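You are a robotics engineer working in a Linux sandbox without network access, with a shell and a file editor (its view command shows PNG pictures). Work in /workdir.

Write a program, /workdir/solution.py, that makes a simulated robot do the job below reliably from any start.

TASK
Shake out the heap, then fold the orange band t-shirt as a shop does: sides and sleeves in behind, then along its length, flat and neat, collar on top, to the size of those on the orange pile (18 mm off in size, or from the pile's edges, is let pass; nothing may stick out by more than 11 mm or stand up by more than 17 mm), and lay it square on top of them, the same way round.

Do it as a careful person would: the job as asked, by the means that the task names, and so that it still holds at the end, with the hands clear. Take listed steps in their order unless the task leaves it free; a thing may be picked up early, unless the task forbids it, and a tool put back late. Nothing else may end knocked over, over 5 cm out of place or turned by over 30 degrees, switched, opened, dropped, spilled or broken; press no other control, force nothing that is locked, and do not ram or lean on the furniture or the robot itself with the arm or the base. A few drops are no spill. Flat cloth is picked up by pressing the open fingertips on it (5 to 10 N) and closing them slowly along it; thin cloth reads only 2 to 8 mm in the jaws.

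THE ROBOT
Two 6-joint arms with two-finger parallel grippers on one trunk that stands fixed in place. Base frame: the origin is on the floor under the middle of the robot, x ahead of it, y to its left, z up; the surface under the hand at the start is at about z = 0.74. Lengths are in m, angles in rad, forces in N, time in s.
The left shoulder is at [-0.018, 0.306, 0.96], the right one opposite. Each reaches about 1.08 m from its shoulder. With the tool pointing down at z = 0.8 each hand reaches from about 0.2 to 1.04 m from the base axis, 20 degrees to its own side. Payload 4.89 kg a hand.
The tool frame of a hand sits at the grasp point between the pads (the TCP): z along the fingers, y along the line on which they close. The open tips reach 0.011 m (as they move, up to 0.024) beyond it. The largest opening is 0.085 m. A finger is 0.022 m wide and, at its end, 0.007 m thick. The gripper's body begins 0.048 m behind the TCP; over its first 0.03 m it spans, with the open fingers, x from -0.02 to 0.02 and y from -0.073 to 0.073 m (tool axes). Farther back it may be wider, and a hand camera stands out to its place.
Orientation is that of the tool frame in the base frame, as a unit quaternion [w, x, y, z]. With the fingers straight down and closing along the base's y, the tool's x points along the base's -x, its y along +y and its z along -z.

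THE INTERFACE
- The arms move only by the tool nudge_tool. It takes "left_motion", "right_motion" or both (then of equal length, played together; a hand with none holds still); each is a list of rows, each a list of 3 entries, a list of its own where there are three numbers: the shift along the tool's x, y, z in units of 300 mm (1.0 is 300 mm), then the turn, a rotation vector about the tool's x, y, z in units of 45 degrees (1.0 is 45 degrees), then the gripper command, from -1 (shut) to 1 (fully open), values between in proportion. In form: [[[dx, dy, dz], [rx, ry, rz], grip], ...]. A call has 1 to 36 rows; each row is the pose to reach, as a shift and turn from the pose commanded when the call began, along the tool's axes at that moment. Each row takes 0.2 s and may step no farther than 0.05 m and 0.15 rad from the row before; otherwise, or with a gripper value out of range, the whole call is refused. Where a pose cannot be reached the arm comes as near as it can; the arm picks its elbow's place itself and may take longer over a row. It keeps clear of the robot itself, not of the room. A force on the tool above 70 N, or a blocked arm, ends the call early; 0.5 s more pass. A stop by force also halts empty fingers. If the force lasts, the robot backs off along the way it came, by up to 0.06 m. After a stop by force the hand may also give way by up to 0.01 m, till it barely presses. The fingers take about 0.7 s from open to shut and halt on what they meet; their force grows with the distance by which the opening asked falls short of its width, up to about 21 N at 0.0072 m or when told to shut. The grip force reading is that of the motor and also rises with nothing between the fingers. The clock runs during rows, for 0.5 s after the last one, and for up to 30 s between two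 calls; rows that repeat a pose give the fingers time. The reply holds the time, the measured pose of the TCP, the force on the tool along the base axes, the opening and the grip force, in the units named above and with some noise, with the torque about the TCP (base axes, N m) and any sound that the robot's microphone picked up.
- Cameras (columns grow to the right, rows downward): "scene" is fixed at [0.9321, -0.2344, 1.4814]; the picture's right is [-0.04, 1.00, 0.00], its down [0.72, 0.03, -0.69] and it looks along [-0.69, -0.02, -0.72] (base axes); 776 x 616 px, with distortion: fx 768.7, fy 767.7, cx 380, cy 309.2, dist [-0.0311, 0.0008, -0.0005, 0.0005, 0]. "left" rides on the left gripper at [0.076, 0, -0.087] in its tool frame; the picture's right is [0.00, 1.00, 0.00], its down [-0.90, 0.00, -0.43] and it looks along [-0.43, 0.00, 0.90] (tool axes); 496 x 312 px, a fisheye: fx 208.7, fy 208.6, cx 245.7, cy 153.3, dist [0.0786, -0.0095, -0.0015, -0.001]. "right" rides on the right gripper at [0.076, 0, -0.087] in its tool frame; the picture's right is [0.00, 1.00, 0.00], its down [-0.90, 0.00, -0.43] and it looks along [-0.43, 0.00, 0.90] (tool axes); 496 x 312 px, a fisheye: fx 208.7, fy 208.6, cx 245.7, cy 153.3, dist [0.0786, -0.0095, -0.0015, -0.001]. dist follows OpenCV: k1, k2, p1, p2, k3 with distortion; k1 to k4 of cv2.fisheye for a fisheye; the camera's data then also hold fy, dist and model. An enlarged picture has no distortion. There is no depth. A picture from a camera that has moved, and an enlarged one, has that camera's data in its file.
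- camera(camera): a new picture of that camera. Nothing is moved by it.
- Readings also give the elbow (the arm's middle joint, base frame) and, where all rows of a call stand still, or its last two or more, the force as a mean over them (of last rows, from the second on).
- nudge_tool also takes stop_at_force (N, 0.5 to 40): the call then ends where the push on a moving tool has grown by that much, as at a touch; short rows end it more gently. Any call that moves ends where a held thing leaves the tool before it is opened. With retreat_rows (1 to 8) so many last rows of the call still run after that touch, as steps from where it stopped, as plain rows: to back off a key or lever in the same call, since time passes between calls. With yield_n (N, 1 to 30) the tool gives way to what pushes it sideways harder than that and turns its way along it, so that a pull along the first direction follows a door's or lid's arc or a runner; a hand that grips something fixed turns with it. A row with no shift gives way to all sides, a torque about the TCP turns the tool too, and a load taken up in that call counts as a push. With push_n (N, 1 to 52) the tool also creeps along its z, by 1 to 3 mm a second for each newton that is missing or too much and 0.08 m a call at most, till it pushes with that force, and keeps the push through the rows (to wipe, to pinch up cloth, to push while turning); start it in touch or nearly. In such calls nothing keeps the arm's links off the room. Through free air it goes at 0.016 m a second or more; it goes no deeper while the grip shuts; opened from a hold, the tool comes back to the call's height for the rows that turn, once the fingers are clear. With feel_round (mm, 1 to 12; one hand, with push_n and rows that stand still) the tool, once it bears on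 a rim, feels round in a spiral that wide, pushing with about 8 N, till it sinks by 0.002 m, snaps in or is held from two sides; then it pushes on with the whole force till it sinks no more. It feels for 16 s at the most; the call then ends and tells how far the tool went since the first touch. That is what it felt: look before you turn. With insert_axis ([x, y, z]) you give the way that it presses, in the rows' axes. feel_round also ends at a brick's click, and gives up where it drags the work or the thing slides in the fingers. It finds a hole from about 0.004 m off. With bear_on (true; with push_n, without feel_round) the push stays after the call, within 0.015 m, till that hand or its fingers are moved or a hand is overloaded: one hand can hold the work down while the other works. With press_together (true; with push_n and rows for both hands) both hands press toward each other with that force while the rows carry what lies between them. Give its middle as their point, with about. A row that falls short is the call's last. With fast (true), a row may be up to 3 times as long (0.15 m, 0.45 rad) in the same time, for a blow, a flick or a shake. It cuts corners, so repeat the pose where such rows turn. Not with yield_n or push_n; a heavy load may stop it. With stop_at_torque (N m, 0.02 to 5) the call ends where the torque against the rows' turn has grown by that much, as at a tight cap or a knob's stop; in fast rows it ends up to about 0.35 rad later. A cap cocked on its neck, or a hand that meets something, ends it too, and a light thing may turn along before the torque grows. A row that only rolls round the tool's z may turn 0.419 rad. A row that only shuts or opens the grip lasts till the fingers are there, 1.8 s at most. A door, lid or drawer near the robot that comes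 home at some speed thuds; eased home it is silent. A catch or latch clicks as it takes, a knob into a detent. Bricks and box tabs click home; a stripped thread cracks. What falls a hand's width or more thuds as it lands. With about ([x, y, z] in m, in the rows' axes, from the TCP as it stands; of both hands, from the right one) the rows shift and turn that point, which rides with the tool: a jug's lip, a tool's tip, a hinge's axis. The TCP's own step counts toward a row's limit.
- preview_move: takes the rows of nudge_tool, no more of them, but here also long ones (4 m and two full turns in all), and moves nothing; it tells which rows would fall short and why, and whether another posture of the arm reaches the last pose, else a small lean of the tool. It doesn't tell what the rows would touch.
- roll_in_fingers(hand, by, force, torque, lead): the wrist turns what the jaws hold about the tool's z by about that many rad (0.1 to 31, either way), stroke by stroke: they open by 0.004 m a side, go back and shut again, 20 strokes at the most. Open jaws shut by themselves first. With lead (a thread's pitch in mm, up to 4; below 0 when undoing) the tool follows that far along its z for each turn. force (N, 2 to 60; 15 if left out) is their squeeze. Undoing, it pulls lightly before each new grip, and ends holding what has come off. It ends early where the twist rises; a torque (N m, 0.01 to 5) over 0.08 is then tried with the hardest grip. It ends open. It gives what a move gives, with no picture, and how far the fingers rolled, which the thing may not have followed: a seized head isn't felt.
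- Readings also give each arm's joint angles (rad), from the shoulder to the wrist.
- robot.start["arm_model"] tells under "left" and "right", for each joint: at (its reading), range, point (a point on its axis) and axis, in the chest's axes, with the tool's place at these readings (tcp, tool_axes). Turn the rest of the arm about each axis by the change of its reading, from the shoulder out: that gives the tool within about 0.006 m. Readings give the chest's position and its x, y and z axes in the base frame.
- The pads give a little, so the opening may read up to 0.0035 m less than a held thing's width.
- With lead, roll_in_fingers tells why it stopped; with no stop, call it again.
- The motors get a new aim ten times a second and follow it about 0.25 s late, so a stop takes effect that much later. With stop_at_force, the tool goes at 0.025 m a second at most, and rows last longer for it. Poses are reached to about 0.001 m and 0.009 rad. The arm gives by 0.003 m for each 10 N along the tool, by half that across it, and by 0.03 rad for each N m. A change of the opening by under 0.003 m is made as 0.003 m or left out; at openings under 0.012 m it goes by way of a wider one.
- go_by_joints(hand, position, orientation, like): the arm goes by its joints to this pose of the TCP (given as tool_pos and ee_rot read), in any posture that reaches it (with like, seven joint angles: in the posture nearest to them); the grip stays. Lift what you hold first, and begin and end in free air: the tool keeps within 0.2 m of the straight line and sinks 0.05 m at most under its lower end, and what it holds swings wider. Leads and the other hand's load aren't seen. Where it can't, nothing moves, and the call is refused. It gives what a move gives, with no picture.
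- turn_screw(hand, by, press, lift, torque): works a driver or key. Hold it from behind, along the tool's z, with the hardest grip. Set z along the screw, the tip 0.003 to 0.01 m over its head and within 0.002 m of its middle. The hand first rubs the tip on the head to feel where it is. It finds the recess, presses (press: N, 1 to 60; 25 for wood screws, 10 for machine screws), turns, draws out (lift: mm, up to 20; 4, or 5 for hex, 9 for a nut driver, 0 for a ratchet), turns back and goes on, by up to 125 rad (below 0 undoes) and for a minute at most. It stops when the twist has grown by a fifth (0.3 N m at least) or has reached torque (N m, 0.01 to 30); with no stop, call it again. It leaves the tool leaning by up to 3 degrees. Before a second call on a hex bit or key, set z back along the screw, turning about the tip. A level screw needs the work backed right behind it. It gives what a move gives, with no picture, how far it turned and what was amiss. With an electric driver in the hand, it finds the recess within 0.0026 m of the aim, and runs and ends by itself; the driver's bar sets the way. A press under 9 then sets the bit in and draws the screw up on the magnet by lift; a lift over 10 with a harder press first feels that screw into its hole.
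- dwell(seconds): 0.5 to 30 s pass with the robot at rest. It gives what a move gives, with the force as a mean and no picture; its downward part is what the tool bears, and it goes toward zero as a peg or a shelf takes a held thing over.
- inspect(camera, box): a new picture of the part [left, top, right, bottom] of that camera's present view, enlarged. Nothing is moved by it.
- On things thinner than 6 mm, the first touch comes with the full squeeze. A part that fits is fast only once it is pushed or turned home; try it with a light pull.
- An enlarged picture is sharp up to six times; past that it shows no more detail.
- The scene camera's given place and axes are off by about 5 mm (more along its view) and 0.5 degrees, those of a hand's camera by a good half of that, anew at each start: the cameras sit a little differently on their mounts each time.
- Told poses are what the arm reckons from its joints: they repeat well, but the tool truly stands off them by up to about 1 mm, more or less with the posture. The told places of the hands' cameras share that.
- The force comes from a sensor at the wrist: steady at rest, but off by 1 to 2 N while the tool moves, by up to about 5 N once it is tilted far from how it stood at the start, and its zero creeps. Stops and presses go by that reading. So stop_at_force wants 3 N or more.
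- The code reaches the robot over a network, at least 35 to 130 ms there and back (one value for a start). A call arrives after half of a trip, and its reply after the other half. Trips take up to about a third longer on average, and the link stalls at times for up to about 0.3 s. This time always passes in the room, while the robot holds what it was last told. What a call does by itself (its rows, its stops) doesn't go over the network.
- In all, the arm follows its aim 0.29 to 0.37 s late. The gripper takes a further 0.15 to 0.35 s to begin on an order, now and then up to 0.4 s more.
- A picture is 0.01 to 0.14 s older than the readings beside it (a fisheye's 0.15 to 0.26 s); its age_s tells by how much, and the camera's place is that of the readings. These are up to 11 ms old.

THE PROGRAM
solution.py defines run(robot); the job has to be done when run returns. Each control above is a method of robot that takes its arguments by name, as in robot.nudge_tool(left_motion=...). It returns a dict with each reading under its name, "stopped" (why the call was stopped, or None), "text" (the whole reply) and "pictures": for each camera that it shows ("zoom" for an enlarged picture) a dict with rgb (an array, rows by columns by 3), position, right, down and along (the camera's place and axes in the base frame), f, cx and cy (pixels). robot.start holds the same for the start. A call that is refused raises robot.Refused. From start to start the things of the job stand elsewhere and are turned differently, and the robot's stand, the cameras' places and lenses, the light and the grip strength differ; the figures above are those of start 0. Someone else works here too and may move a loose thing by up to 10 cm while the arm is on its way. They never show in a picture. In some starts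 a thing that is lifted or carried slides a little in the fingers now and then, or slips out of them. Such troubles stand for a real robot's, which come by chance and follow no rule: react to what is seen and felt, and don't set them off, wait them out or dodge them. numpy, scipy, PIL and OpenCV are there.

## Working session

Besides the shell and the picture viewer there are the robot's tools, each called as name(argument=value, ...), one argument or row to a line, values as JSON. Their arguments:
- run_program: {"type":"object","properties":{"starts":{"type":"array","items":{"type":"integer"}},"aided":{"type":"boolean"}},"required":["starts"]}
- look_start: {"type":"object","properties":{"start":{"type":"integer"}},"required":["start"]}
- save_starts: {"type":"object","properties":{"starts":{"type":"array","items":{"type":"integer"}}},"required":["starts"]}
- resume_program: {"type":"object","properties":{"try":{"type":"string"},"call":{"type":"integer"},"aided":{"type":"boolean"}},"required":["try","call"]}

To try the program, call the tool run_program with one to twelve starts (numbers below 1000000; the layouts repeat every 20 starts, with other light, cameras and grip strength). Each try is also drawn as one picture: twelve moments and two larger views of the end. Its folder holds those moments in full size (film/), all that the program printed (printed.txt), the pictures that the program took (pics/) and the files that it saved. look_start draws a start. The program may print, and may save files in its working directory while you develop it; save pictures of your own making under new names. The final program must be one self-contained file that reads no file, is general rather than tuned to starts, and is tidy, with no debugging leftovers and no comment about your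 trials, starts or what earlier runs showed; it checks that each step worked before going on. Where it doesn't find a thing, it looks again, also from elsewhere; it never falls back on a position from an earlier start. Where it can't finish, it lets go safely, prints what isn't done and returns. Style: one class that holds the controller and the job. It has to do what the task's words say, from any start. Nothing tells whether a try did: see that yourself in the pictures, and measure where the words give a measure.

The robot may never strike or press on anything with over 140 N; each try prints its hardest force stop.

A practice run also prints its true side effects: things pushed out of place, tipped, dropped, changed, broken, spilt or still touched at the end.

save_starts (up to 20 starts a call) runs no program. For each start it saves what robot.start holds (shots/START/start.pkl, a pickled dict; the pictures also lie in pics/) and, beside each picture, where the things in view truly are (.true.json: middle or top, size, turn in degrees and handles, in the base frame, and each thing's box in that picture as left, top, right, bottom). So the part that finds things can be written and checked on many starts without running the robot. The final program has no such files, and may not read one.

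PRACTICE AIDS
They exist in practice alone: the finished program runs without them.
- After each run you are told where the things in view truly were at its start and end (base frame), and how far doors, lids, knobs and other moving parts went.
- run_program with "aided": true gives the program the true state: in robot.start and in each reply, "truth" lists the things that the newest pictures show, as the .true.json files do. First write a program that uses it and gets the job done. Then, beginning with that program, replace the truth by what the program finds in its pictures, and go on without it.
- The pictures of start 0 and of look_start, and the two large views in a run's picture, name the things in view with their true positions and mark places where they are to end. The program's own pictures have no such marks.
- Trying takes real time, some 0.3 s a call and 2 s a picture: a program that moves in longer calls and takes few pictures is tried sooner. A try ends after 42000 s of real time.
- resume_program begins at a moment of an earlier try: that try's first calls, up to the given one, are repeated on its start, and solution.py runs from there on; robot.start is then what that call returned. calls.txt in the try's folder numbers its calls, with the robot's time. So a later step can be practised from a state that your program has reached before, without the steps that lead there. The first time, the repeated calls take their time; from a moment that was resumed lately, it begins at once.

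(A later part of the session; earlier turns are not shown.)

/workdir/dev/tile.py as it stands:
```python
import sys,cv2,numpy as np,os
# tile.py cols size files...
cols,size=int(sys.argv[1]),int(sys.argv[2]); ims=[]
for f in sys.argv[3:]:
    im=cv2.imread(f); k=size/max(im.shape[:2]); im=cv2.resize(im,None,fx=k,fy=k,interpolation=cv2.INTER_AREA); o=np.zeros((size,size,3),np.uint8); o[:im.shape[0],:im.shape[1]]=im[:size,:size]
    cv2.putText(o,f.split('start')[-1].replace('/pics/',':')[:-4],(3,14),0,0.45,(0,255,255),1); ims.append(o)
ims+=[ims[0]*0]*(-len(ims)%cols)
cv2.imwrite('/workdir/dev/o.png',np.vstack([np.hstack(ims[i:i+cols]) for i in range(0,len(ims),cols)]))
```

```bash
cd /workdir; cat dev/wrap.py dev/v1.py; cat dev/mk.sh; cat dev/crop.py; ls runs/014_start340; ls runs | tail -20
```

```text
# ======================= dev wrapper
import os, sys, json, pickle
sys.path.insert(0, '/workdir/dev')
from geo import save
class Tap:
    def __init__(s, r, d): s.r, s.d, s.start, s.Refused, s.n, s.t0 = r, d, r.start, r.Refused, 0, time.time(); s.truth = {}; s.pile = None; s.t = 0
    def __getattr__(s, name):
        def call(**kw):
            f = sys._getframe(1); who = []
            while f and len(who) < 3:
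                if f.f_code.co_name not in ('move', 'wrapped', 'run', '<lambda>', '<genexpr>', '<listcomp>', 'stage'): who.append(f.f_code.co_name)
                f = f.f_back
            r = getattr(s.r, name)(**kw); s.n += 1; s.t = r.get('time', s.t)
            n = len(kw.get('left_motion') or kw.get('right_motion') or [])
            hs = ' | '.join(f"{h[0]} {np.round(r[h+'_tool_pos'],3).tolist()} F{r[h+'_wrist_force']} w{r[h+'_grip_width']}" for h in SIGN if h + '_motion' in kw and h + '_tool_pos' in r and name == 'nudge_tool').replace(', ', ',')
            s.d.log(f"#{s.n} [{time.time()-s.t0:.0f}] t={s.t:.1f} {name[:4]} {'<'.join(who[:2])}({n})", 'STOP' if r.get('stopped') else '', hs)
            extra = [l for l in r['text'].split('\n') if any(w in l for w in ('short', 'stopped', 'out of reach', 'left the', 'sound', 'heard', 'thud'))]
            if extra: s.d.log('    !', str(extra)[:330])
            for t in r.get('truth', []) or []:
                if 'folded' in t['name'] and t['centre'][2] > 0.762: s.pile = t
                if 'band' in t['name']: s.truth = t
            if name == 'inspect': s.pic = r['pictures']['zoom']
            return r
        return call
class Done(Exception): pass
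class Dev(ShirtFolder):
    LIMIT = 200; SPREAD = 112; LENIENT = 90; STRICT = False
    def __init__(s, robot):
        s.f = open('log.txt', 'a'); s.k = int(''.join(c for c in os.getcwd().split('start')[-1].split('_')[0] if c.isdigit()) or 0); s.m = 0; s.act = 'start'
        super().__init__(Tap(robot, s))
    def log(s, *a): print(*a, file=s.f, flush=True)
    def require(s, ok, why):
        if not ok: s.log('    CHECK FAILED', why)
        if s.STRICT: super().require(ok, why)
    def picture(s, *a):
        s.im = super().picture(*a); return s.im
    def dump(s, name, patch):
        im = s.im.copy(); px = lambda p: tuple(int(v) for v in ((np.asarray(p[:2]) - MAP_CORNER) / MAP_CELL)[::-1]); T = s.robot.truth
        if patch is not None: cv2.polylines(im, [np.array([px(p) for p in patch.rim], np.int32)], True, (0, 255, 0))
        for i, p in enumerate(T.get('own_corners', []) + ([T['neck']] if 'neck' in T else [])): cv2.putText(im, 'HhSsN'[i], tuple(np.add(px(p), (-5, 5)).tolist()), 0, 0.5, (255, 255, 255), 2)
        cv2.putText(im, f"{s.act} {T.get('top_z', '')}", (250, 410), 0, 0.8, (255, 255, 0), 2); save(f'v_{name}.png', im)
        s.log('    ==', name, s.act, 'pic', s.robot.n, patch and round(area(patch), 4), json.dumps({k: T[k] for k in ('own_corners', 'neck', 'lies_open', 'top_z', 'corners') if k in T}).replace(', ', ','))
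    def survey(s, *a):
        super().survey(*a); s.dump(str(s.m), s.shirt); s.m += 1; F = None
        if s.act in ('lay_by_hem', 'lay_by_tips') and area(s.shirt) > 0.09:
            F = find_hem(s.shirt)
            if F: s.log('    hem', np.round(F.origin, 3), round(F.heading), 'UP' if face_up(s.shirt, F) else 'down', np.round(1000 * flaws(s.shirt, F)).tolist())
        if s.robot.t > s.LIMIT or (s.robot.t > s.SPREAD and s.act not in ('fold_side', 'fold_length') and not (s.act == 'lay_by_hem' and F and not face_up(s.shirt, F))): raise Done
        if s.robot.t > s.LENIENT: s.FLAWS = (0.05, 0.15, 0.05)
    def take_as_pile(s, patch):
        ok = super().take_as_pile(patch); t = s.robot.pile
        if ok and t: s.log('    pile', np.round(1000 * to_local(Frame(np.array(t['centre'][:2]), t['yaw'] + 90), s.pile.origin)), round(s.pile.heading - t['yaw'] - 90, 1), np.round(s.pile_size, 3), 'shift', np.round(s.camera_shift, 4))
        return ok
    def put_down(s): s.log('    SETBACK', s.reading['stopped']); s.act = 'put_down'; super().put_down()
    def oblique(s, c, d, name):
        d = unit(d); s.move((QUICK, {'right': hand_pose('right', np.array(c[:2]) - 0.19 * d, 0.11, heading_of(d), 45 * d, WIDE_OPEN)})); s.picture(c[:2], 0.17, c[2]); save(f'v_{name}.png', s.robot.pic['rgb'][::-1, ::-1].copy())
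    def scene(s, c, radius, name):
        from geo import project
        p = s.robot.start['pictures'].get('scene')
        if p is None: return
        u, v = project(p, np.array(c)); k = p['f'] * radius / length(np.array(c) - p['position']); H, W = p['rgb'].shape[:2]
        box = [int(x) for x in (max(u - k, 0), max(v - k, 0), min(u + k, W - 1), min(v + k, H - 1))]
        if box[2] - box[0] > 40 and box[3] - box[1] > 40: s.robot.inspect(camera='scene', box=box); save(f'v_{name}.png', s.robot.pic['rgb'])
    def fingers(s, name):
        for h in SIGN: s.robot.inspect(camera=h, box=[126, 70, 366, 310]); save(f'v_{name}{h[0]}.png', s.robot.pic['rgb'])
    def stereo(s, c, height, name):
        pics = []
        for dy in (0.05, -0.05):
            s.hover(np.add(c, (0.076, dy)), 0.22 + height); s.picture(c, 0.18, height); pics.append({**s.robot.pic, 'position': s.robot.pic['position'] + s.measured('right', 0).axes @ s.camera_shift})
        pickle.dump(dict(c=c, pics=pics, truth=s.robot.truth, pile=s.robot.pile), open(f's_{name}.pkl', 'wb'))
    def pinch(s, grabs):
        held = super().pinch(grabs)
        if s.act in ('stack', 'fold_length'): s.fingers(s.act[0] + '0')
        return held
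    def local(s, name):
        t = s.robot.pile; T = s.robot.truth
        if t and T:
            F = Frame(np.array(t['centre'][:2]), t['yaw'] + 90); mm = lambda P: str(np.round(1000 * np.c_[to_local(F, np.array(P)[:, :2]), np.array(P)[:, 2] - 0.781]).astype(int).tolist()).replace(', ', ',')
            s.log('    ' + name, mm(T['corners']), 'top', round(1000 * (T['top_z'] - 0.781)), 'HhN', mm(T['own_corners'][:2] + [T['neck']]), 'pile', t['centre'], t['yaw'])
    def still_holding(s, hands):
        if s.act in ('stack', 'fold_length'):
            s.h = getattr(s, 'h', 0) + 1; n = f'h{s.h}' if s.act == 'stack' else 'f1'; s.h *= s.act == 'stack'
            s.scene((s.aim['left'].place + s.aim['right'].place) / 2 - (0, 0, 0.08) if n == 'h1' else (*s.pile.origin, 0.8) if n == 'h2' else (0.68, -0.28, 0.76), 0.22, n); s.fingers(n)
            if s.act == 'stack': s.local('HELD')
        super().still_holding(hands)
    def fold_length(s):
        s.stereo(to_world(s.frame, (0, 0.35)), 0.01, 'strip'); s.act = 'fold_length'; super().fold_length(); s.log('    size', np.round(fit_box(s.shirt.rim, s.frame.heading)[1], 3)); s.stereo(s.frame.origin, 0.02, 'packet')
    def stack(s):
        s.act = 'stack'
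        try: super().stack()
        except Missed: raise
        except Setback as e: s.log('    FAILED', e); s.hover(s.pile.origin, 0.45); s.picture(s.pile.origin, 0.3, 0.05); save('v_top.png', s.robot.pic['rgb']); raise Done
        s.dump('P', s.shirt); save('v_top.png', s.robot.pic['rgb']); s.local('RESULT'); s.stereo(s.pile.origin, 0.06, 'laid'); s.oblique((*s.pile.origin, 0.05), (0, -1), 'o1')
        s.hover(s.pile.origin, 0.25); s.pat([(u, -0.102) for u in (0, 0.044, -0.044)]); s.stereo(s.pile.origin, 0.06, 'pat1'); s.local('PAT1')
        s.pat([(u, v) for v in (-0.07, 0.0, 0.06) for u in (0.044, -0.044)]); s.stereo(s.pile.origin, 0.06, 'pat2'); s.local('PAT2'); s.oblique((*s.pile.origin, 0.05), (0, -1), 'o2')
        s.hover(s.pile.origin, 0.3)
for name in ('shake_by_tip', 'lay_by_tips', 'lay_by_hem', 'fold_side'):
    def make(name):
        def wrapped(s, *a): s.act = name; return getattr(ShirtFolder, name)(s, *a)
        return wrapped
    setattr(Dev, name, make(name))
def run(robot):
    d = Dev(robot); v = variant(d, d.k % 100) or {}; d.__dict__.update(v); d.log('cfg', v)
    try: d.run()
    except Done: d.log('    TIME UP')
def variant(d, k):
    T = {40: ((0, 0), .1, (0, 0), .005, .0, 75), 42: ((0, 0), 0, (0, 90), .0065, .015, 85), 43: ((40, 40), .1, (35, 45), .008, -.015, 65), 46: ((0, 0), .1, (0, 0), .008, -.015, 65),
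         48: ((0, 0), .1, (0, 90), .005, .0, 75), 49: ((40, 40), .1, (35, 45), .005, .0, 85), 51: ((0, 0), 0, (0, 0), .008, .015, 85), 52: ((0, 0), .1, (35, 45), .0065, -.015, 75),
         53: ((40, 40), .1, (0, 0), .0065, .03, 75), 54: ((0, 0), .1, (0, 90), .008, -.015, 65), 57: ((40, 40), 0, (0, 0), .005, .0, 75), 58: ((0, 0), .1, (35, 45), .0065, .015, 75)}
    return dict(zip('HEM_SKEWS PULL EDGE_SKEWS EDGE_STEP RUN_IN STEEP'.split(), T.get(k, T[40])))
#!/bin/bash
cd /workdir; cat dev/main.py dev/wrap.py "$@" > solution.py; python3 -m py_compile solution.py; date
import sys,cv2,numpy as np,glob,re,json
sys.path.insert(0,'/workdir/dev')
from geo import load,save
import main as M
# crop.py run act cols halfx halfy height [ks]: fine maps of every survey after this act
run,act,cols,hx,hy,h=sys.argv[1],sys.argv[2],int(sys.argv[3]),float(sys.argv[4]),float(sys.argv[5]),float(sys.argv[6]); cell=float(sys.argv[7]) if len(sys.argv)>7 else 0.001; out=[]
def fine(p,c,h):
    lens=np.array([[p["f"],0,p["cx"]],[0,p["f"],p["cy"]],[0,0,1]]); axes=np.array([p["right"],p["down"],p["along"]])
    corner=np.array([c[0]-hx,c[1]-hy,0.74+h])-p["position"]; plane=np.column_stack([(0,cell,0),(cell,0,0),corner])
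    return cv2.warpPerspective(p["rgb"],lens@axes@plane,(int(2*hy/cell),int(2*hx/cell)),flags=cv2.INTER_CUBIC|cv2.WARP_INVERSE_MAP)
for d in sorted(glob.glob(f'/workdir/runs/{run}_start*')):
    pics=sorted(glob.glob(d+'/pics/*_zoom.png')); i=-1; last=None
    for l in open(d+'/log.txt'):
        if l[0]=='#' and ' insp ' in l: i+=1
        if l.startswith('    ==') and l.split()[2]==act: last=pics[i],json.loads(l[l.index('{'):]),l.split()[1]
    if not last: continue
    f,T,n=last; c=np.mean(T['corners'],0); im=fine(load(f),c,h)
    for j,p in enumerate(T['own_corners']+[T['neck']]): 
        q=(int((p[1]-c[1]+hy)/cell),int((p[0]-c[0]+hx)/cell)); cv2.circle(im,q,2,(255,255,255),-1); cv2.putText(im,'HhSsN'[j]+str(round(1000*(p[2]-0.74))),(q[0]+4,q[1]),0,0.4,(255,255,255),1)
    cv2.putText(im,f"{d[-3:]}:{n} top {1000*(T['top_z']-0.74):.0f}",(3,14),0,0.5,(255,255,0),1); out.append(im)
out+=[out[0]*0]*(-len(out)%cols); save('/workdir/dev/o.png',np.vstack([np.hstack(out[i:i+cols]) for i in range(0,len(out),cols)]))
calls.txt
film
film.png
log.txt
pics
printed.txt
s_laid.pkl
s_packet.pkl
s_pat1.pkl
s_pat2.pkl
s_strip.pkl
solution.py
v_0.png
v_1.png
v_2.png
v_3.png
v_4.png
v_5.png
v_6.png
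v_7.png
v_P.png
v_f0l.png
v_f0r.png
v_f1.png
v_f1l.png
v_f1r.png
v_h1.png
v_h1l.png
v_h1r.png
v_h2.png
v_h2l.png
v_h2r.png
v_o1.png
v_o2.png
v_s0l.png
v_s0r.png
v_top.png
012_start330
012_start331
013_start280
013_start283
013_start286
013_start288
013_start293
013_start298
014_start340
014_start342
014_start343
014_start346
014_start348
014_start349
014_start351
014_start352
014_start353
014_start354
014_start357
014_start358
```

```bash
cd /workdir; sed -n 350,755p dev/main.py
```

```text
    table = filled(places((labels == 1 + np.argmax(stats[1:, cv2.CC_STAT_AREA])) & wood)) > 0
    orange &= table
    if hidden is not None:
        orange &= hidden == 0
    pale = (blue > 0.05) & (green > -0.1)
    inked = (green < -0.1) | (pale & (blue > 0.15) & (red > 0.92 * np.median(red[wood])))
    near = cv2.dilate(cv2.morphologyEx(orange.astype(np.uint8), cv2.MORPH_OPEN, disk(0.008)), disk(0.024))
    mask = cv2.morphologyEx(orange * near, cv2.MORPH_CLOSE, disk(0.008))
    mask = cv2.morphologyEx(mask | (inked * cv2.morphologyEx(mask, cv2.MORPH_CLOSE, disk(0.03))), cv2.MORPH_CLOSE, disk(0.008))
    patches = []
    for contour in cv2.findContours(cv2.morphologyEx(mask, cv2.MORPH_OPEN, disk(0.004)),
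                                    cv2.RETR_EXTERNAL, cv2.CHAIN_APPROX_NONE)[0]:
        if cv2.contourArea(contour) * MAP_CELL ** 2 > 0.01:
            inside = cv2.drawContours(np.zeros_like(mask), [contour], 0, 1, cv2.FILLED) > 0
            patches.append(Patch(places(inside), MAP_CORNER + MAP_CELL * contour[:, 0, ::-1], places(inside & pale)))
    return sorted(patches, key=area, reverse=True)


def corners_of(patch, radius=0.04):
    """The tips of a patch, the sharpest first."""
    hull = cv2.convexHull(patch.rim.astype(np.float32))
    rim = np.array([place for place in patch.rim if cv2.pointPolygonTest(hull, tuple(place), True) < 0.004])
    tree = cKDTree(patch.points[::3])
    around = tree.query_ball_point(rim, radius)
    share = np.array([len(near) for near in around]) * 3 * MAP_CELL ** 2 / (np.pi * radius ** 2)
    tips = []
    for i in np.argsort(share):
        if (share[i] < 0.4 or not tips) and all(length(rim[i] - place) > 0.05 for place, _ in tips):
            tips.append(Tip(rim[i], unit(rim[i] - tree.data[around[i]].mean(0))))
    return tips


def loose_end(patch):
    """The tab that pokes out most clearly between two notches of the rim; likely a cuff or a corner."""
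    before, after = patch.rim - np.roll(patch.rim, 7, 0), np.roll(patch.rim, -7, 0) - patch.rim
    bend = np.arctan2(before[:, 0] * after[:, 1] - before[:, 1] * after[:, 0], np.sum(before * after, 1))
    bend *= np.sign(bend.sum())
    notches = [np.max([-np.roll(bend, side * cells) for cells in range(20)], 0) for side in (1, -1)]
    place = patch.rim[np.argmax(np.minimum(bend, 2 * np.minimum(*notches)))]
    return Tip(place, unit(place - patch.points[length(patch.points - place) < 0.04].mean(0)))


def nearest_tips(tips, marks, within):
    """The tips at these two places, or None."""
    found = [min(tips, key=lambda tip: length(tip.place - mark)) for mark in marks]
    return found if all(length(tip.place - mark) < within for tip, mark in zip(found, marks)) else None


def draped_shirt(patch, held):
    """A shirt laid down from two hands lies folded along the line between them.

    Finds the line on the shirt that gives this patch, and so where the points of SHIRT lie; or None.
    """
    middle = np.mean(held, 0)
    frame = Frame(middle, nearest_angle(heading_of(held[0] - held[1]) + 90,
                                        heading_of(patch.points.mean(0) - middle), 180))
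    u, v = to_local(frame, patch.rim).T
    low, high = u[v < 0.05].min(initial=0), u[v < 0.05].max(initial=0)
    frame = frame._replace(origin=to_world(frame, ((low + high) / 2, 0)))

    def drawn(*shapes):
        mask = np.zeros((100, 140), np.uint8)
        for shape in shapes:
            cv2.fillPoly(mask, [np.round((shape + (0.35, 0)) / 0.005).astype(np.int32)], 1)
        return mask

    seen, best, found = drawn(to_local(frame, patch.rim)), 0.84, None
    ring = along_line(np.vstack([SHIRT, SHIRT[:1]]), 0.02)
    for a in ring[ring[:, 0] >= 0]:
        for b in ring[np.abs(length(ring - a) - max(0.2, high - low - 0.025)) < 0.05]:
            shape = to_local(Frame((a + b) / 2, heading_of(a - b) - 90), SHIRT) * ((high - low) / length(a - b), 0.92)
            mask = drawn(shape, shape * (1, -1))
            overlap = np.sum(mask & seen) / np.sum(mask | seen)
            if overlap > best:
                best, found = overlap, to_world(frame, np.column_stack([shape[:, 0], np.abs(shape[:, 1])]))
    return found


def find_hem(patch):
    """The shirt's frame if its hem and lower sides lie open, else None. Wrinkles may narrow it a little."""
    best, frame = 0.68, None
    for heading in range(0, 360, 15):
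        axes = frame_axes(Frame(0, heading))
        u, v = axes @ patch.points[::10].T
        hem = np.percentile(v, 1)
        start = Frame((np.median(u[v < hem + 0.2]), hem) @ axes, heading)
        for narrowed in (1, 0.93):
            model = along_line(LOWER_BODY * (narrowed, 1), 0.012)
            found, off = fit(model, patch.rim, start, rounds=2)
            sides = [np.mean(off[(model[:, 0] * side > 0) & (model[:, 1] > 0)] < 0.01) for side in (1, -1)]
            share = np.mean(off < 0.01) * narrowed
            u, v = to_local(found, patch.rim).T
            if share > best and min(sides) > 0.35 and v.min() > -0.025 and np.abs(u[v < 0.1]).max(initial=0) < 0.205:
                best, frame = share, fit(model, patch.rim, found)[0]
    return frame


def edge_at(patch, frame, outward, across):
    """Where the patch ends toward `outward` ((u, v), along an axis) at this place on the other axis."""
    local = to_local(frame, patch.rim)
    off = np.abs(local @ np.abs(outward[::-1]) - across)
    strip = local[off < off.min() + 0.008]
    return to_world(frame, np.max(strip @ outward) * np.array(outward) + across * np.abs(outward[::-1]))


def sleeve_tip(patch, frame, side):
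    local = to_local(frame, patch.rim) * (side, 1)
    reach = np.where(local[:, 1] > 0.22, local[:, 0] + 0.2 * local[:, 1], -1)
    return patch.rim[reach > reach.max() - 0.002].mean(0)


def flaws(patch, frame):
    """How far the patch is from the flat shirt: at the body and neck, at the sleeves, and sticking out."""
    model, local = outline(), to_local(frame, patch.rim)
    off = cKDTree(local).query(model)[0]
    body = (model[:, 1] < 0.2) | (np.abs(model[:, 0]) < 0.11)
    beyond = max(-cv2.pointPolygonTest(SHIRT.astype(np.float32), (u, v), True) for u, v in local[::3] if v > 0.33 or v < 0.15) \
        if local[:, 1].max() > 0.35 else 1.0
    return np.array([off[body].max(), off[~body].max(), beyond])


def face_up(patch, frame):
    u, v = to_local(frame, patch.printed).T
    return np.sum((np.abs(u) < 0.1) & (v > 0.2) & (v < 0.29)) * MAP_CELL ** 2 > 0.0002


class ShirtFolder:
    """Drives the two arms and does the job."""

    BITE = 0.024
    FOLD_LEAN = 30
    SWEEP = 0.02
    FLAWS = (0.022, 0.1, 0.025)
    SWING = (0.05, -0.52, 0.05)
    INSET = 0.022
    HEM_SKEWS = (0, 0)
    HEM_BITE = 0.026
    HEM_LEANS = {"left": (22, 30, 15), "right": (15, 15, 12)}
    PULL = 0.1
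    EDGE_SKEWS = (0, 0)
    EDGE_BITE = 0.032
    EDGE_STEP = 0.008
    HANG_LEAN = 62
    LAY_LEAN = 50
    STEEP = 75
    RUN_IN = 0.0
    PAT = 0.009

    def __init__(self, robot):
        self.robot = robot
        self.reading = robot.start
        self.aim = {hand: self.measured(hand, WIDE_OPEN) for hand in SIGN}
        self.deadline = time.time() + TIME_ALLOWED
        self.camera_shift = np.zeros(3)
        self.twist = {}           # each hand's yaw, counted from the line between the two
        self.last_held = []       # where the hands last let go
        self.pile = self.pile_rim = self.pile_size = None
        self.shirt = self.frame = None

    # ------------------------------------------------------------ moving

    def measured(self, hand, gap):
        w, x, y, z = self.reading[hand + "_ee_rot"]
        return Pose(np.array(self.reading[hand + "_tool_pos"], float),
                    Rotation.from_quat([x, y, z, w]).as_matrix(), gap)

    def tip(self, hand):
        return fingertips(self.aim[hand])

    def holds(self, hand):
        return self.aim[hand].gap < 0.01 and self.reading[hand + "_grip_width"] > 0.0006

    def path(self, stages):
        """The rows for stages of (pace, {hand: pose}); a hand that a stage leaves out stays."""
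        rows = [dict(self.aim)]
        for pace, poses in stages:
            for step in steps_between(rows[-1], kept_apart({**rows[-1], **poses}), pace):
                rows += steps_between(rows[-1], kept_apart(step), min(0.145, 2 * pace))
        return rows[1:]

    def motions(self, rows):
        return {hand + "_motion": [row(self.aim[hand], poses[hand]) for poses in rows] for hand in SIGN}

    def move(self, *stages, stop_at_force=None):
        """Goes through the stages. A stop that wasn't asked for is a setback."""
        rows = self.path(stages)
        options = {"stop_at_force": stop_at_force} if stop_at_force else {"fast": True}
        for first in range(0, len(rows), 36):
            part = rows[first:first + 36]
            self.reading = self.robot.nudge_tool(**self.motions(part), **options)
            arrived = [self.note_arrival(hand, pose) for hand, pose in part[-1].items()]
            if not all(arrived):
                if stop_at_force:
                    return
                raise Setback(self.reading["stopped"] or "a hand could not go all the way")

    def note_arrival(self, hand, goal):
        """Keeps track of the pose that the robot was last told; tells whether the hand got to its goal."""
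        actual = self.measured(hand, goal.gap)
        loaded = length(self.reading[hand + "_wrist_force"]) > 3
        if (self.reading["stopped"] or length(actual.place - goal.place) > 0.015
                or length(turn_between(goal, actual)) > 0.1):
            width = self.reading[hand + "_grip_width"]
            self.aim[hand] = actual._replace(gap=width if width > 0.018 else 0.0)
            return False
        self.aim[hand] = goal if loaded else blend(goal, actual, 0.4)
        return True

    def pair(self, middle, height, heading, span, inward=(0, 0), ahead=(0, 0)):
        """Both hands, shut, on a level line that runs from the right one to the left one.

        Their fingers lean toward each other by `inward` and square to the line by `ahead`, each (left, right).
        """
        line, poses = direction(heading), {}
        for (hand, sign), toward, square in zip(SIGN.items(), inward, ahead):
            spot = middle + sign * span / 2 * line
            swing, roll = swing_to(hand, spot), 162 - 45 * height
            yaw = np.clip(heading + self.twist[hand], swing - roll, swing + roll)
            poses[hand] = hand_pose(hand, spot, height, yaw, square * direction(heading - 90) - sign * toward * line)
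        return poses

    def approach(self, grabs):
        return [(pace, {hand: pinch_pose(hand, grab, height) for hand, grab in grabs.items()})
                for pace, height in ((QUICK, 0.08), (STEADY, 0.025), (0.02, 0.002))]

    def can_pinch(self, grabs):
        return bool(grabs) and "would fall short" not in self.robot.preview_move(
            **self.motions(self.path(self.approach(grabs))[:36]))["text"]

    def pinch(self, grabs):
        """One finger presses on the cloth, the other sweeps its edge up against it. Gives the places held."""
        self.move(*self.approach(grabs))
        level = {}
        for hand in grabs:
            force = self.reading[hand + "_wrist_force"][2]
            level[hand] = 0.002 + np.clip((force - 7) / 3300, -0.003, 0.01) - 0.001 * (force < 2)
        # The jaws answer later than the arm, so their order runs one row ahead.
        self.move(*[(STEADY, {hand: pinch_pose(hand, grab, level[hand] + 0.00022 * i, min(i / 4, 1))._replace(
            gap=max(0, grab.gap * (3 - i) / 4)) for hand, grab in grabs.items()}) for i in range(7)])
        if not all(self.holds(hand) for hand in grabs):
            raise Missed("a pinch came up empty")
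        return {hand: self.tip(hand)[0] for hand in grabs}

    def pinch_pair(self, grabs):
        """Pinches with both hands. Gives the middle, heading and length of the line between them."""
        held = self.pinch(grabs)
        line = held["left"] - held["right"]
        heading = nearest_angle(heading_of(line), 90)
        self.twist = {hand: grab.yaw - heading for hand, grab in grabs.items()}
        return (held["left"] + held["right"]) / 2, heading, length(line)

    def let_go(self, onward=None, sweep=0.0, gap=0.045):
        """Opens the shut hands toward the cloth's free edge, strokes that edge down and rises."""
        hands = [hand for hand in SIGN if self.aim[hand].gap < 0.01]
        self.last_held = [self.tip(hand)[0] for hand in hands]

        def poses(shift, rise, opened):
            result = {}
            for hand in hands:
                (spot, height), axes = self.tip(hand), self.aim[hand].axes
                spot = spot + shift * (onward[hand] if onward else 0)
                result[hand] = pose_at(hand, spot, height + rise, axes, opened * gap)._replace(gap=gap)
            return result

        if hands:
            stages = [(STEADY, poses(part * gap / 2, 0.0005 * (i + 1), part)) for i, part in enumerate((0, 0.3, 0.7, 1))]
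            self.move(*stages, (0.015, poses(gap / 2 + sweep, 0.003, 1)), (GENTLE, poses(gap / 2 + sweep, 0.03, 1)))

    def hover(self, spot, height=0.53, yaw=0):
        """Brings the right hand's camera over the table and the left hand out of its view."""
        goal = {"left": hand_pose("left", (0.5, 0.2), 0.26, -40, gap=WIDE_OPEN),
                "right": hand_pose("right", spot, height, yaw, gap=WIDE_OPEN)}
        rise = {}
        for hand, pose in self.aim.items():
            here, level = self.tip(hand)
            if level < 0.12:
                rise[hand] = pose_at(hand, here + 0.04 * unit(goal[hand].place[:2] - here), level + 0.07, pose.axes, pose.gap)
        self.move(*[(QUICK, poses) for poses in (rise, goal) if poses])

    # ------------------------------------------------------------ looking

    def picture(self, middle, radius, height):
        """Map of the plane at this height, from an enlarged picture round this spot."""
        pose = self.measured("right", 0)
        sight = np.array([*middle, TABLE + height]) - pose.place - pose.axes @ CAMERA_PLACE
        x, y, z = CAMERA_AXES @ (sight @ pose.axes)
        column, line = (246, 154) + 215 * np.arctan2(np.hypot(x, y), z) * unit((x, y))
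        half = np.clip(215 * np.arctan(radius / length(sight)), 40, 190)
        column, line = np.clip(column, half, 495 - half), np.clip(line, 12, 299)
        tall = min(half, line, 311 - line)
        box = [int(value) for value in (column - half, line - tall, column + half, line + tall)]
        picture = self.robot.inspect(camera="right", box=box)["pictures"]["zoom"]
        return top_view({**picture, "position": picture["position"] + pose.axes @ self.camera_shift}, height)

    def look_down(self, spot, height, yaw=0, hidden=None):
        """The cloth right under the camera, seen without slant."""
        self.hover(spot + CAMERA_PLACE[0] * direction(yaw), 0.45, yaw)
        patches = cloth_patches(self.picture(spot, 0.24, height), hidden)
        return min(patches, key=lambda patch: length(patch.points.mean(0) - spot), default=None)

    def take_as_pile(self, patch):
        """Notes the pile's place if this patch is a printed rectangle; the print lies at the folded end."""
        if patch is None or len(patch.printed) < 200:
            return False
        _, sides, angle = cv2.minAreaRect(patch.rim.astype(np.float32))
        if area(patch) < 0.86 * sides[0] * sides[1] or not 0.185 < min(sides) <= max(sides) < 0.29:
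            return False
        to_collar = heading_of(patch.points.mean(0) - patch.printed.mean(0))
        self.pile, self.pile_size = fit_box(patch.rim, nearest_angle(angle, to_collar, 90))
        self.pile_rim = patch.rim
        return True

    def find_pile(self):
        """Measures the pile from straight above, searching the table if it isn't where it was."""
        hidden = cv2.dilate(filled(self.shirt.rim), disk(0.012)) if self.shirt else None
        if self.pile and self.take_as_pile(self.look_down(self.pile.origin, 0.03, hidden=hidden)):
            return
        for spot in ((0.52, -0.55),) + VIEWPOINTS:
            self.hover(spot)
            if any(self.take_as_pile(patch) for patch in cloth_patches(self.picture(spot, 0.42, 0.03), hidden)):
                self.take_as_pile(self.look_down(self.pile.origin, 0.03, hidden=hidden))
                return
        raise Setback("the pile was not found")

    def align_camera(self):
        """Seen with the hand turned half round, the pile is off by twice the camera's error."""
        before = self.pile, self.pile_size, self.pile_rim
        self.hover(self.pile.origin, 0.45, -90)
        if self.take_as_pile(self.look_down(self.pile.origin, 0.03, -180)):
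            error = (self.pile.origin - before[0].origin) / 2
            if length(error) < 0.015:
                self.camera_shift += (-error[0], error[1], 0)
                before = Frame(before[0].origin + error, before[0].heading), before[1], before[2] + error
        self.pile, self.pile_size, self.pile_rim = before
        self.hover(self.pile.origin, 0.5, -90)

    def survey(self, height=0.004):
        """Looks for the shirt beside the pile."""
        hidden = cv2.dilate(filled(self.pile_rim), disk(0.018))
        for spot in VIEWPOINTS:
            self.hover(spot)
            patches = cloth_patches(self.picture(np.subtract(spot, (0.04, 0)), 0.44, height), hidden)
            if patches:
                middle, radius = enclosing(patches[0])
                closer = cloth_patches(self.picture(middle, radius + 0.07, height), hidden)
                self.shirt = closer[0] if closer and area(closer[0]) > 0.9 * area(patches[0]) else patches[0]
                return
        raise Setback("the shirt was not found")

    def require(self, condition, complaint):
        if not condition:
            raise Setback(complaint)

    def still_holding(self, hands):
        if not all(self.holds(hand) for hand in hands):
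            raise Setback("the shirt slipped from the fingers")

    # ------------------------------------------------------------ shaking out

    def shake_by_tip(self):
        """Lifts the shirt by one tip, shakes it and draws it out in a line, its lowest tip last."""
        tips = corners_of(self.shirt)
        if self.last_held:
            tips.sort(key=lambda tip: -length(tip.place - self.last_held).min())
        else:
            tips.insert(0, loose_end(self.shirt))
        for tip in tips:
            for hand in ("right", "left"):
                grabs = plan_grabs({hand: tip})
                if self.can_pinch(grabs):
                    spot = self.pinch(grabs)[hand]
                    return self.shake_and_draw_out(hand, spot)
        raise Setback("no tip of the shirt is within reach")

    def shake_and_draw_out(self, hand, spot):
        start, end = np.array({"right": ((0.67, -0.02), (0.83, -0.61)), "left": ((0.45, -0.38), (0.88, -0.04))}[hand])
        top = np.array([0.6, -0.26])
        yaw = nearest_angle(heading_of(self.aim[hand].axes[:, 1]) - 90, swing_to(hand, top))

        def stage(pace, place, height):
            return pace, {hand: hand_pose(hand, place, height, yaw)}

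        height = self.tip(hand)[1]
        shakes = [stage(0.14, top + (0.05, 0), 0.58), stage(0.14, top - (0.05, 0), 0.62)] * 2
        self.move(stage(GENTLE, spot, height + 0.028), stage(QUICK, (top + spot) / 2, max(0.35, height)),
                  stage(QUICK, top, 0.62), *shakes, stage(STEADY, top, 0.62))
        self.still_holding([hand])
        self.move(stage(STEADY, start, 0.61), stage(BRISK, 0.4 * start + 0.6 * end, 0.2), stage(STEADY, end, 0.02))
        self.let_go()

    def take_two(self, ways_round, to_heading, way=None):
        """Pinches the first of these pairs of tips (left, right) that the arms can take, if any."""
        for pair in ways_round:
            heading = nearest_angle(heading_of(pair[0].place - pair[1].place), 90)
            if abs(heading - 90) < 115:
                grabs = plan_grabs(dict(zip(SIGN, pair)), to_heading - heading, way)
                if self.can_pinch(grabs):
                    return self.pinch_pair(grabs)
        return None

    def hang(self, held, over, height, to_heading, most):
        """Lifts what both hands hold till it hangs free, turning their line, and pulls it taut. Gives its span."""
        middle, heading, span = held
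        parts = np.linspace(0, 1, 4 + int(abs(to_heading - heading) / 60))[1:]
        self.move((GENTLE, self.pair(middle, 0.03, heading, span)),
                  *[(BRISK, self.pair(middle + part * (over - middle), height * part ** 0.6,
```

```bash
cd /workdir; for d in runs/014_start*; do echo ${d: -3} $(grep cfg $d/log.txt | sed "s/[A-Z_']*: //g"); grep -E "RESULT|PAT2| size " $d/log.txt | sed 's/pile .*//' | cut -c1-200; done; python3 dev/tile.py 4 420 runs/014_start*/v_top.png
```

```text
340 cfg {(0, 0), 0.1, (0, 0), 0.005, 0.0, 75}
    CHECK FAILED the folded shirt is not the size of the pile
    size [0.259 0.246]
    RESULT [[94,-125,22],[-96,-109,18],[-111,82,0],[168,62,-29]] top 46 HhN [[166,64,-39],[-111,82,0],[25,113,2]] 
    PAT2 [[93,-131,10],[-96,-110,10],[-112,77,-4],[166,64,-39]] top 35 HhN [[166,64,-39],[-112,77,-4],[30,110,2]] 
342 cfg {(0, 0), 0, (0, 90), 0.0065, 0.015, 85}
    CHECK FAILED the folded shirt is not the size of the pile
    size [0.243 0.24 ]
    RESULT [[107,-109,23],[-104,-111,14],[-104,117,-1],[145,101,-39]] top 40 HhN [[139,102,-30],[-116,69,-15],[-2,131,-7]] 
    PAT2 [[104,-111,6],[-103,-113,7],[-104,118,-2],[145,101,-39]] top 28 HhN [[139,101,-31],[-112,67,-19],[-1,131,-7]] 
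343 cfg {(40, 40), 0.1, (35, 45), 0.008, -0.015, 65}
    CHECK FAILED the folded shirt is not the size of the pile
    size [0.242 0.246]
    RESULT [[108,-113,17],[-106,-106,13],[-89,114,8],[146,80,5]] top 43 HhN [[106,92,-3],[-148,30,-31],[22,126,-1]] 
    PAT2 [[109,-120,-2],[-108,-112,6],[-89,114,9],[148,82,-4]] top 30 HhN [[107,92,-5],[-149,30,-31],[23,124,1]] 
346 cfg {(0, 0), 0.1, (0, 0), 0.008, -0.015, 65}
    CHECK FAILED the folded shirt is not the size of the pile
    size [0.229 0.241]
    RESULT [[-96,-123,20],[-97,69,16],[139,58,-39],[85,-116,25]] top 57 HhN [[139,58,-39],[-80,81,13],[11,104,25]] 
    PAT2 [[-99,-121,16],[-103,77,13],[139,57,-39],[93,-119,5]] top 41 HhN [[139,57,-39],[-93,85,5],[18,104,25]] 
348 cfg {(0, 0), 0.1, (0, 90), 0.005, 0.0, 75}
    CHECK FAILED the folded shirt is not the size of the pile
    size [0.24  0.239]
    RESULT [[-104,-106,14],[-78,121,4],[150,79,-30],[91,-119,25]] top 42 HhN [[150,79,-30],[-110,79,7],[10,126,-1]] 
    PAT2 [[-102,-110,20],[-79,123,4],[150,78,-30],[98,-121,8]] top 30 HhN [[150,78,-30],[-110,79,-6],[10,125,0]] 
349 cfg {(40, 40), 0.1, (35, 45), 0.005, 0.0, 85}
    CHECK FAILED the folded shirt is not the size of the pile
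    size [0.234 0.24 ]
    RESULT [[99,-123,32],[-104,-93,7],[-101,113,8],[141,64,-13]] top 50 HhN [[115,79,-5],[-131,65,-39],[30,125,2]] 
    PAT2 [[103,-126,19],[-99,-104,9],[-98,114,10],[132,79,-8]] top 31 HhN [[116,80,-8],[-130,65,-39],[32,123,1]] 
351 cfg {(0, 0), 0, (0, 0), 0.008, 0.015, 85}
    CHECK FAILED the folded shirt is not the size of the pile
    size [0.237 0.242]
    RESULT [[107,-107,15],[-93,-104,7],[-86,109,13],[154,100,-29]] top 45 HhN [[154,100,-29],[-106,76,-3],[45,124,-2]] 
    PAT2 [[108,-119,9],[-93,-104,5],[-85,110,13],[155,99,-29]] top 35 HhN [[155,99,-29],[-106,75,-5],[46,125,-3]] 
352 cfg {(0, 0), 0.1, (35, 45), 0.0065, -0.015, 75}
    CHECK FAILED the folded shirt is not the size of the pile
    size [0.25  0.244]
    RESULT [[-103,-100,2],[-105,113,2],[141,75,-39],[90,-113,20]] top 43 HhN [[141,75,-39],[-104,41,-32],[6,131,-3]] 
    PAT2 [[-102,-111,16],[-104,113,3],[124,96,-1],[104,-107,3]] top 32 HhN [[141,75,-39],[-104,42,-32],[8,130,-2]] 
353 cfg {(40, 40), 0.1, (0, 0), 0.0065, 0.03, 75}
    CHECK FAILED the folded shirt is not the size of the pile
    size [0.23  0.246]
    RESULT [[101,-118,27],[-99,-117,9],[-118,72,10],[126,93,1]] top 43 HhN [[104,106,-3],[-127,50,-39],[25,118,2]] 
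    PAT2 [[107,-123,8],[-96,-126,11],[-118,73,7],[127,94,-6]] top 34 HhN [[105,108,-4],[-128,50,-39],[27,115,2]] 
354 cfg {(0, 0), 0.1, (0, 90), 0.008, -0.015, 65}
    CHECK FAILED the folded shirt is not the size of the pile
    size [0.251 0.242]
    RESULT [[-106,-100,23],[-77,116,5],[158,69,-33],[105,-116,21]] top 45 HhN [[158,69,-33],[-110,48,-15],[34,130,-4]] 
    PAT2 [[100,-121,3],[-108,-99,20],[-76,117,6],[158,69,-32]] top 34 HhN [[158,69,-32],[-109,48,-17],[36,129,-4]] 
357 cfg {(40, 40), 0, (0, 0), 0.005, 0.0, 75}
    CHECK FAILED the folded shirt is not the size of the pile
    size [0.226 0.235]
    RESULT [[-74,-123,16],[-121,94,-5],[140,76,-39],[105,-107,22]] top 47 HhN [[140,76,-39],[-121,94,-5],[4,100,2]] 
    PAT2 [[-76,-121,14],[-124,93,-11],[140,75,-39],[108,-119,12]] top 34 HhN [[140,75,-39],[-124,93,-11],[5,101,2]] 
358 cfg {(0, 0), 0.1, (35, 45), 0.0065, 0.015, 75}
    CHECK FAILED the folded shirt is not the size of the pile
    size [0.252 0.24 ]
    RESULT [[117,-113,15],[-111,-91,2],[-93,104,0],[149,103,-31]] top 43 HhN [[139,107,-28],[-113,61,-39],[41,119,1]] 
    PAT2 [[119,-116,4],[-105,-105,9],[-110,92,3],[150,102,-32]] top 29 HhN [[139,106,-31],[-113,61,-39],[41,119,1]] 
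```

View /workdir/dev/o.png

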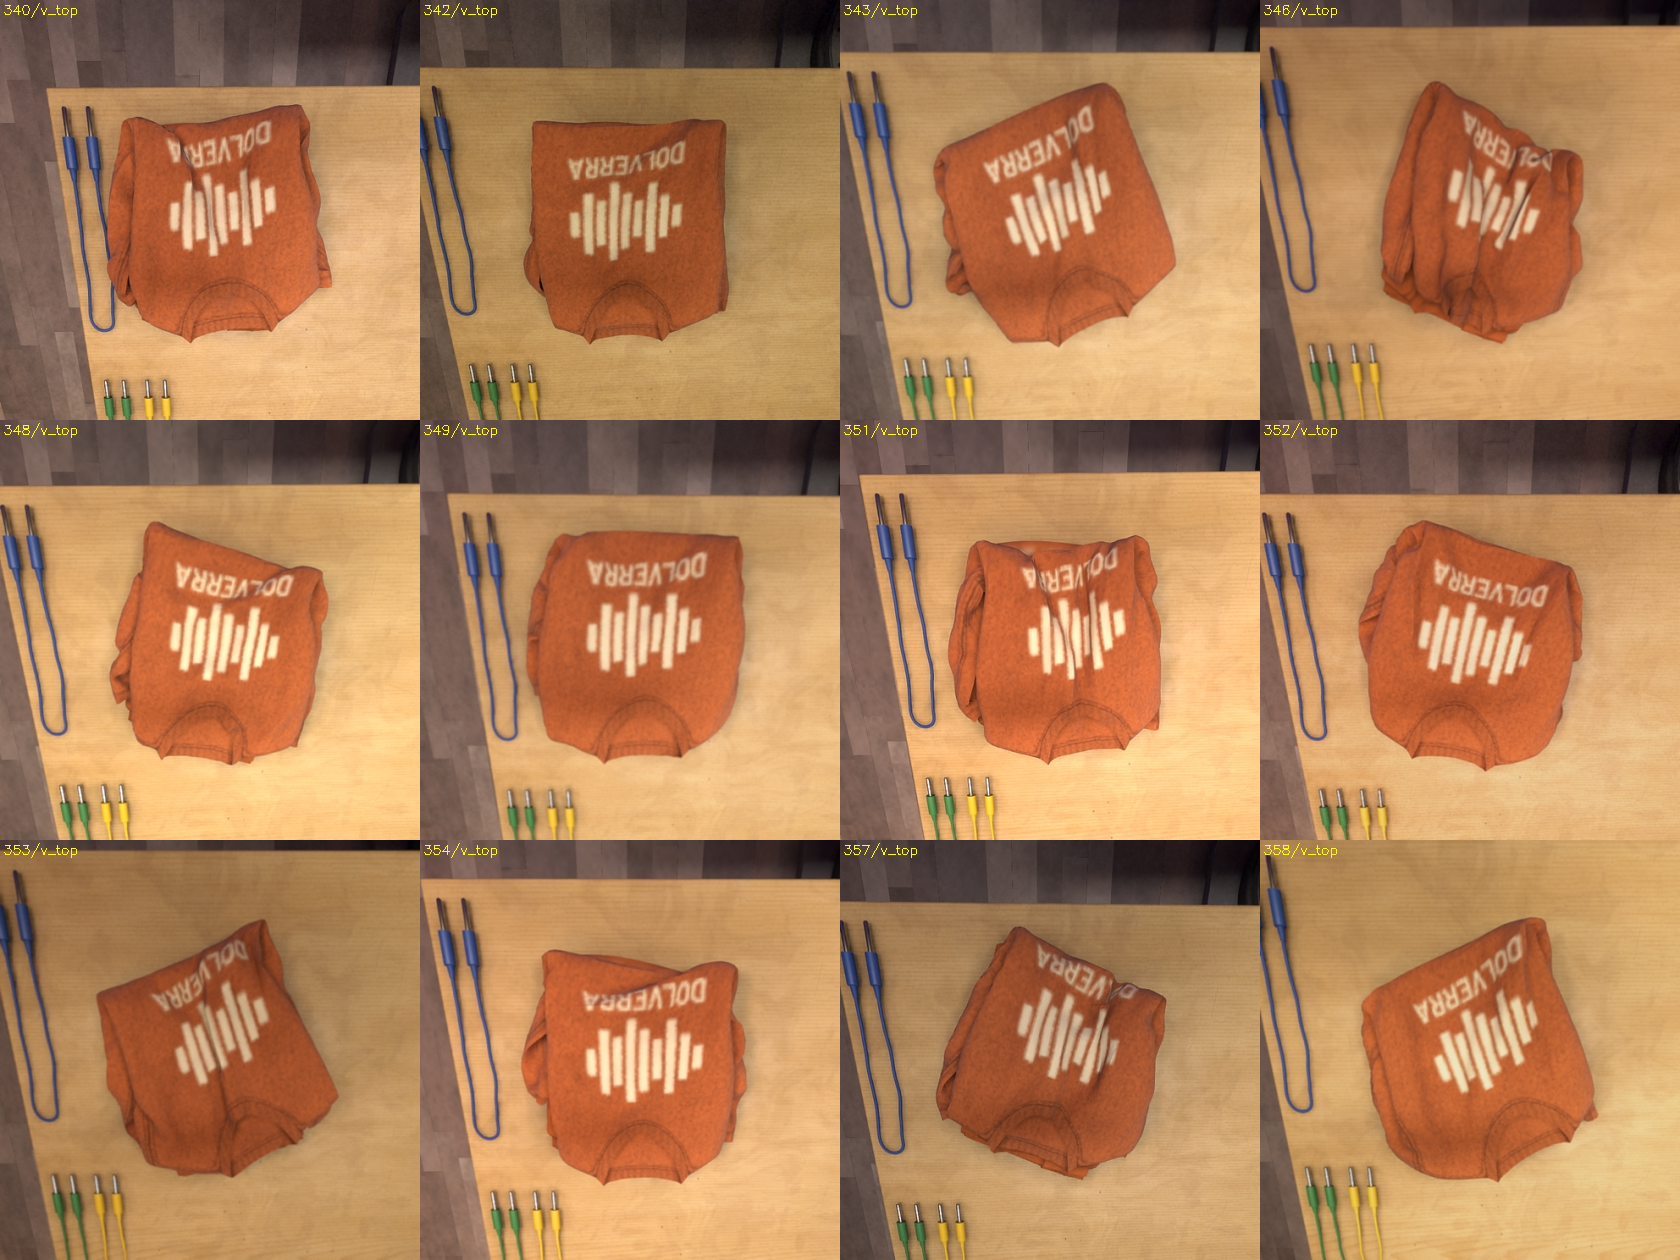

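```bash
cd /workdir; python3 dev/tile.py 4 420 runs/014_start*/v_h1.png; cp dev/o.png dev/o1.png; python3 dev/tile.py 4 420 runs/014_start*/v_f1.png; cp dev/o.png dev/o2.png; python3 dev/crop.py 014 fold_side 3 0.135 0.28 0.006 0.001; cp dev/o.png dev/o3.png
```

```text
(no output)
```

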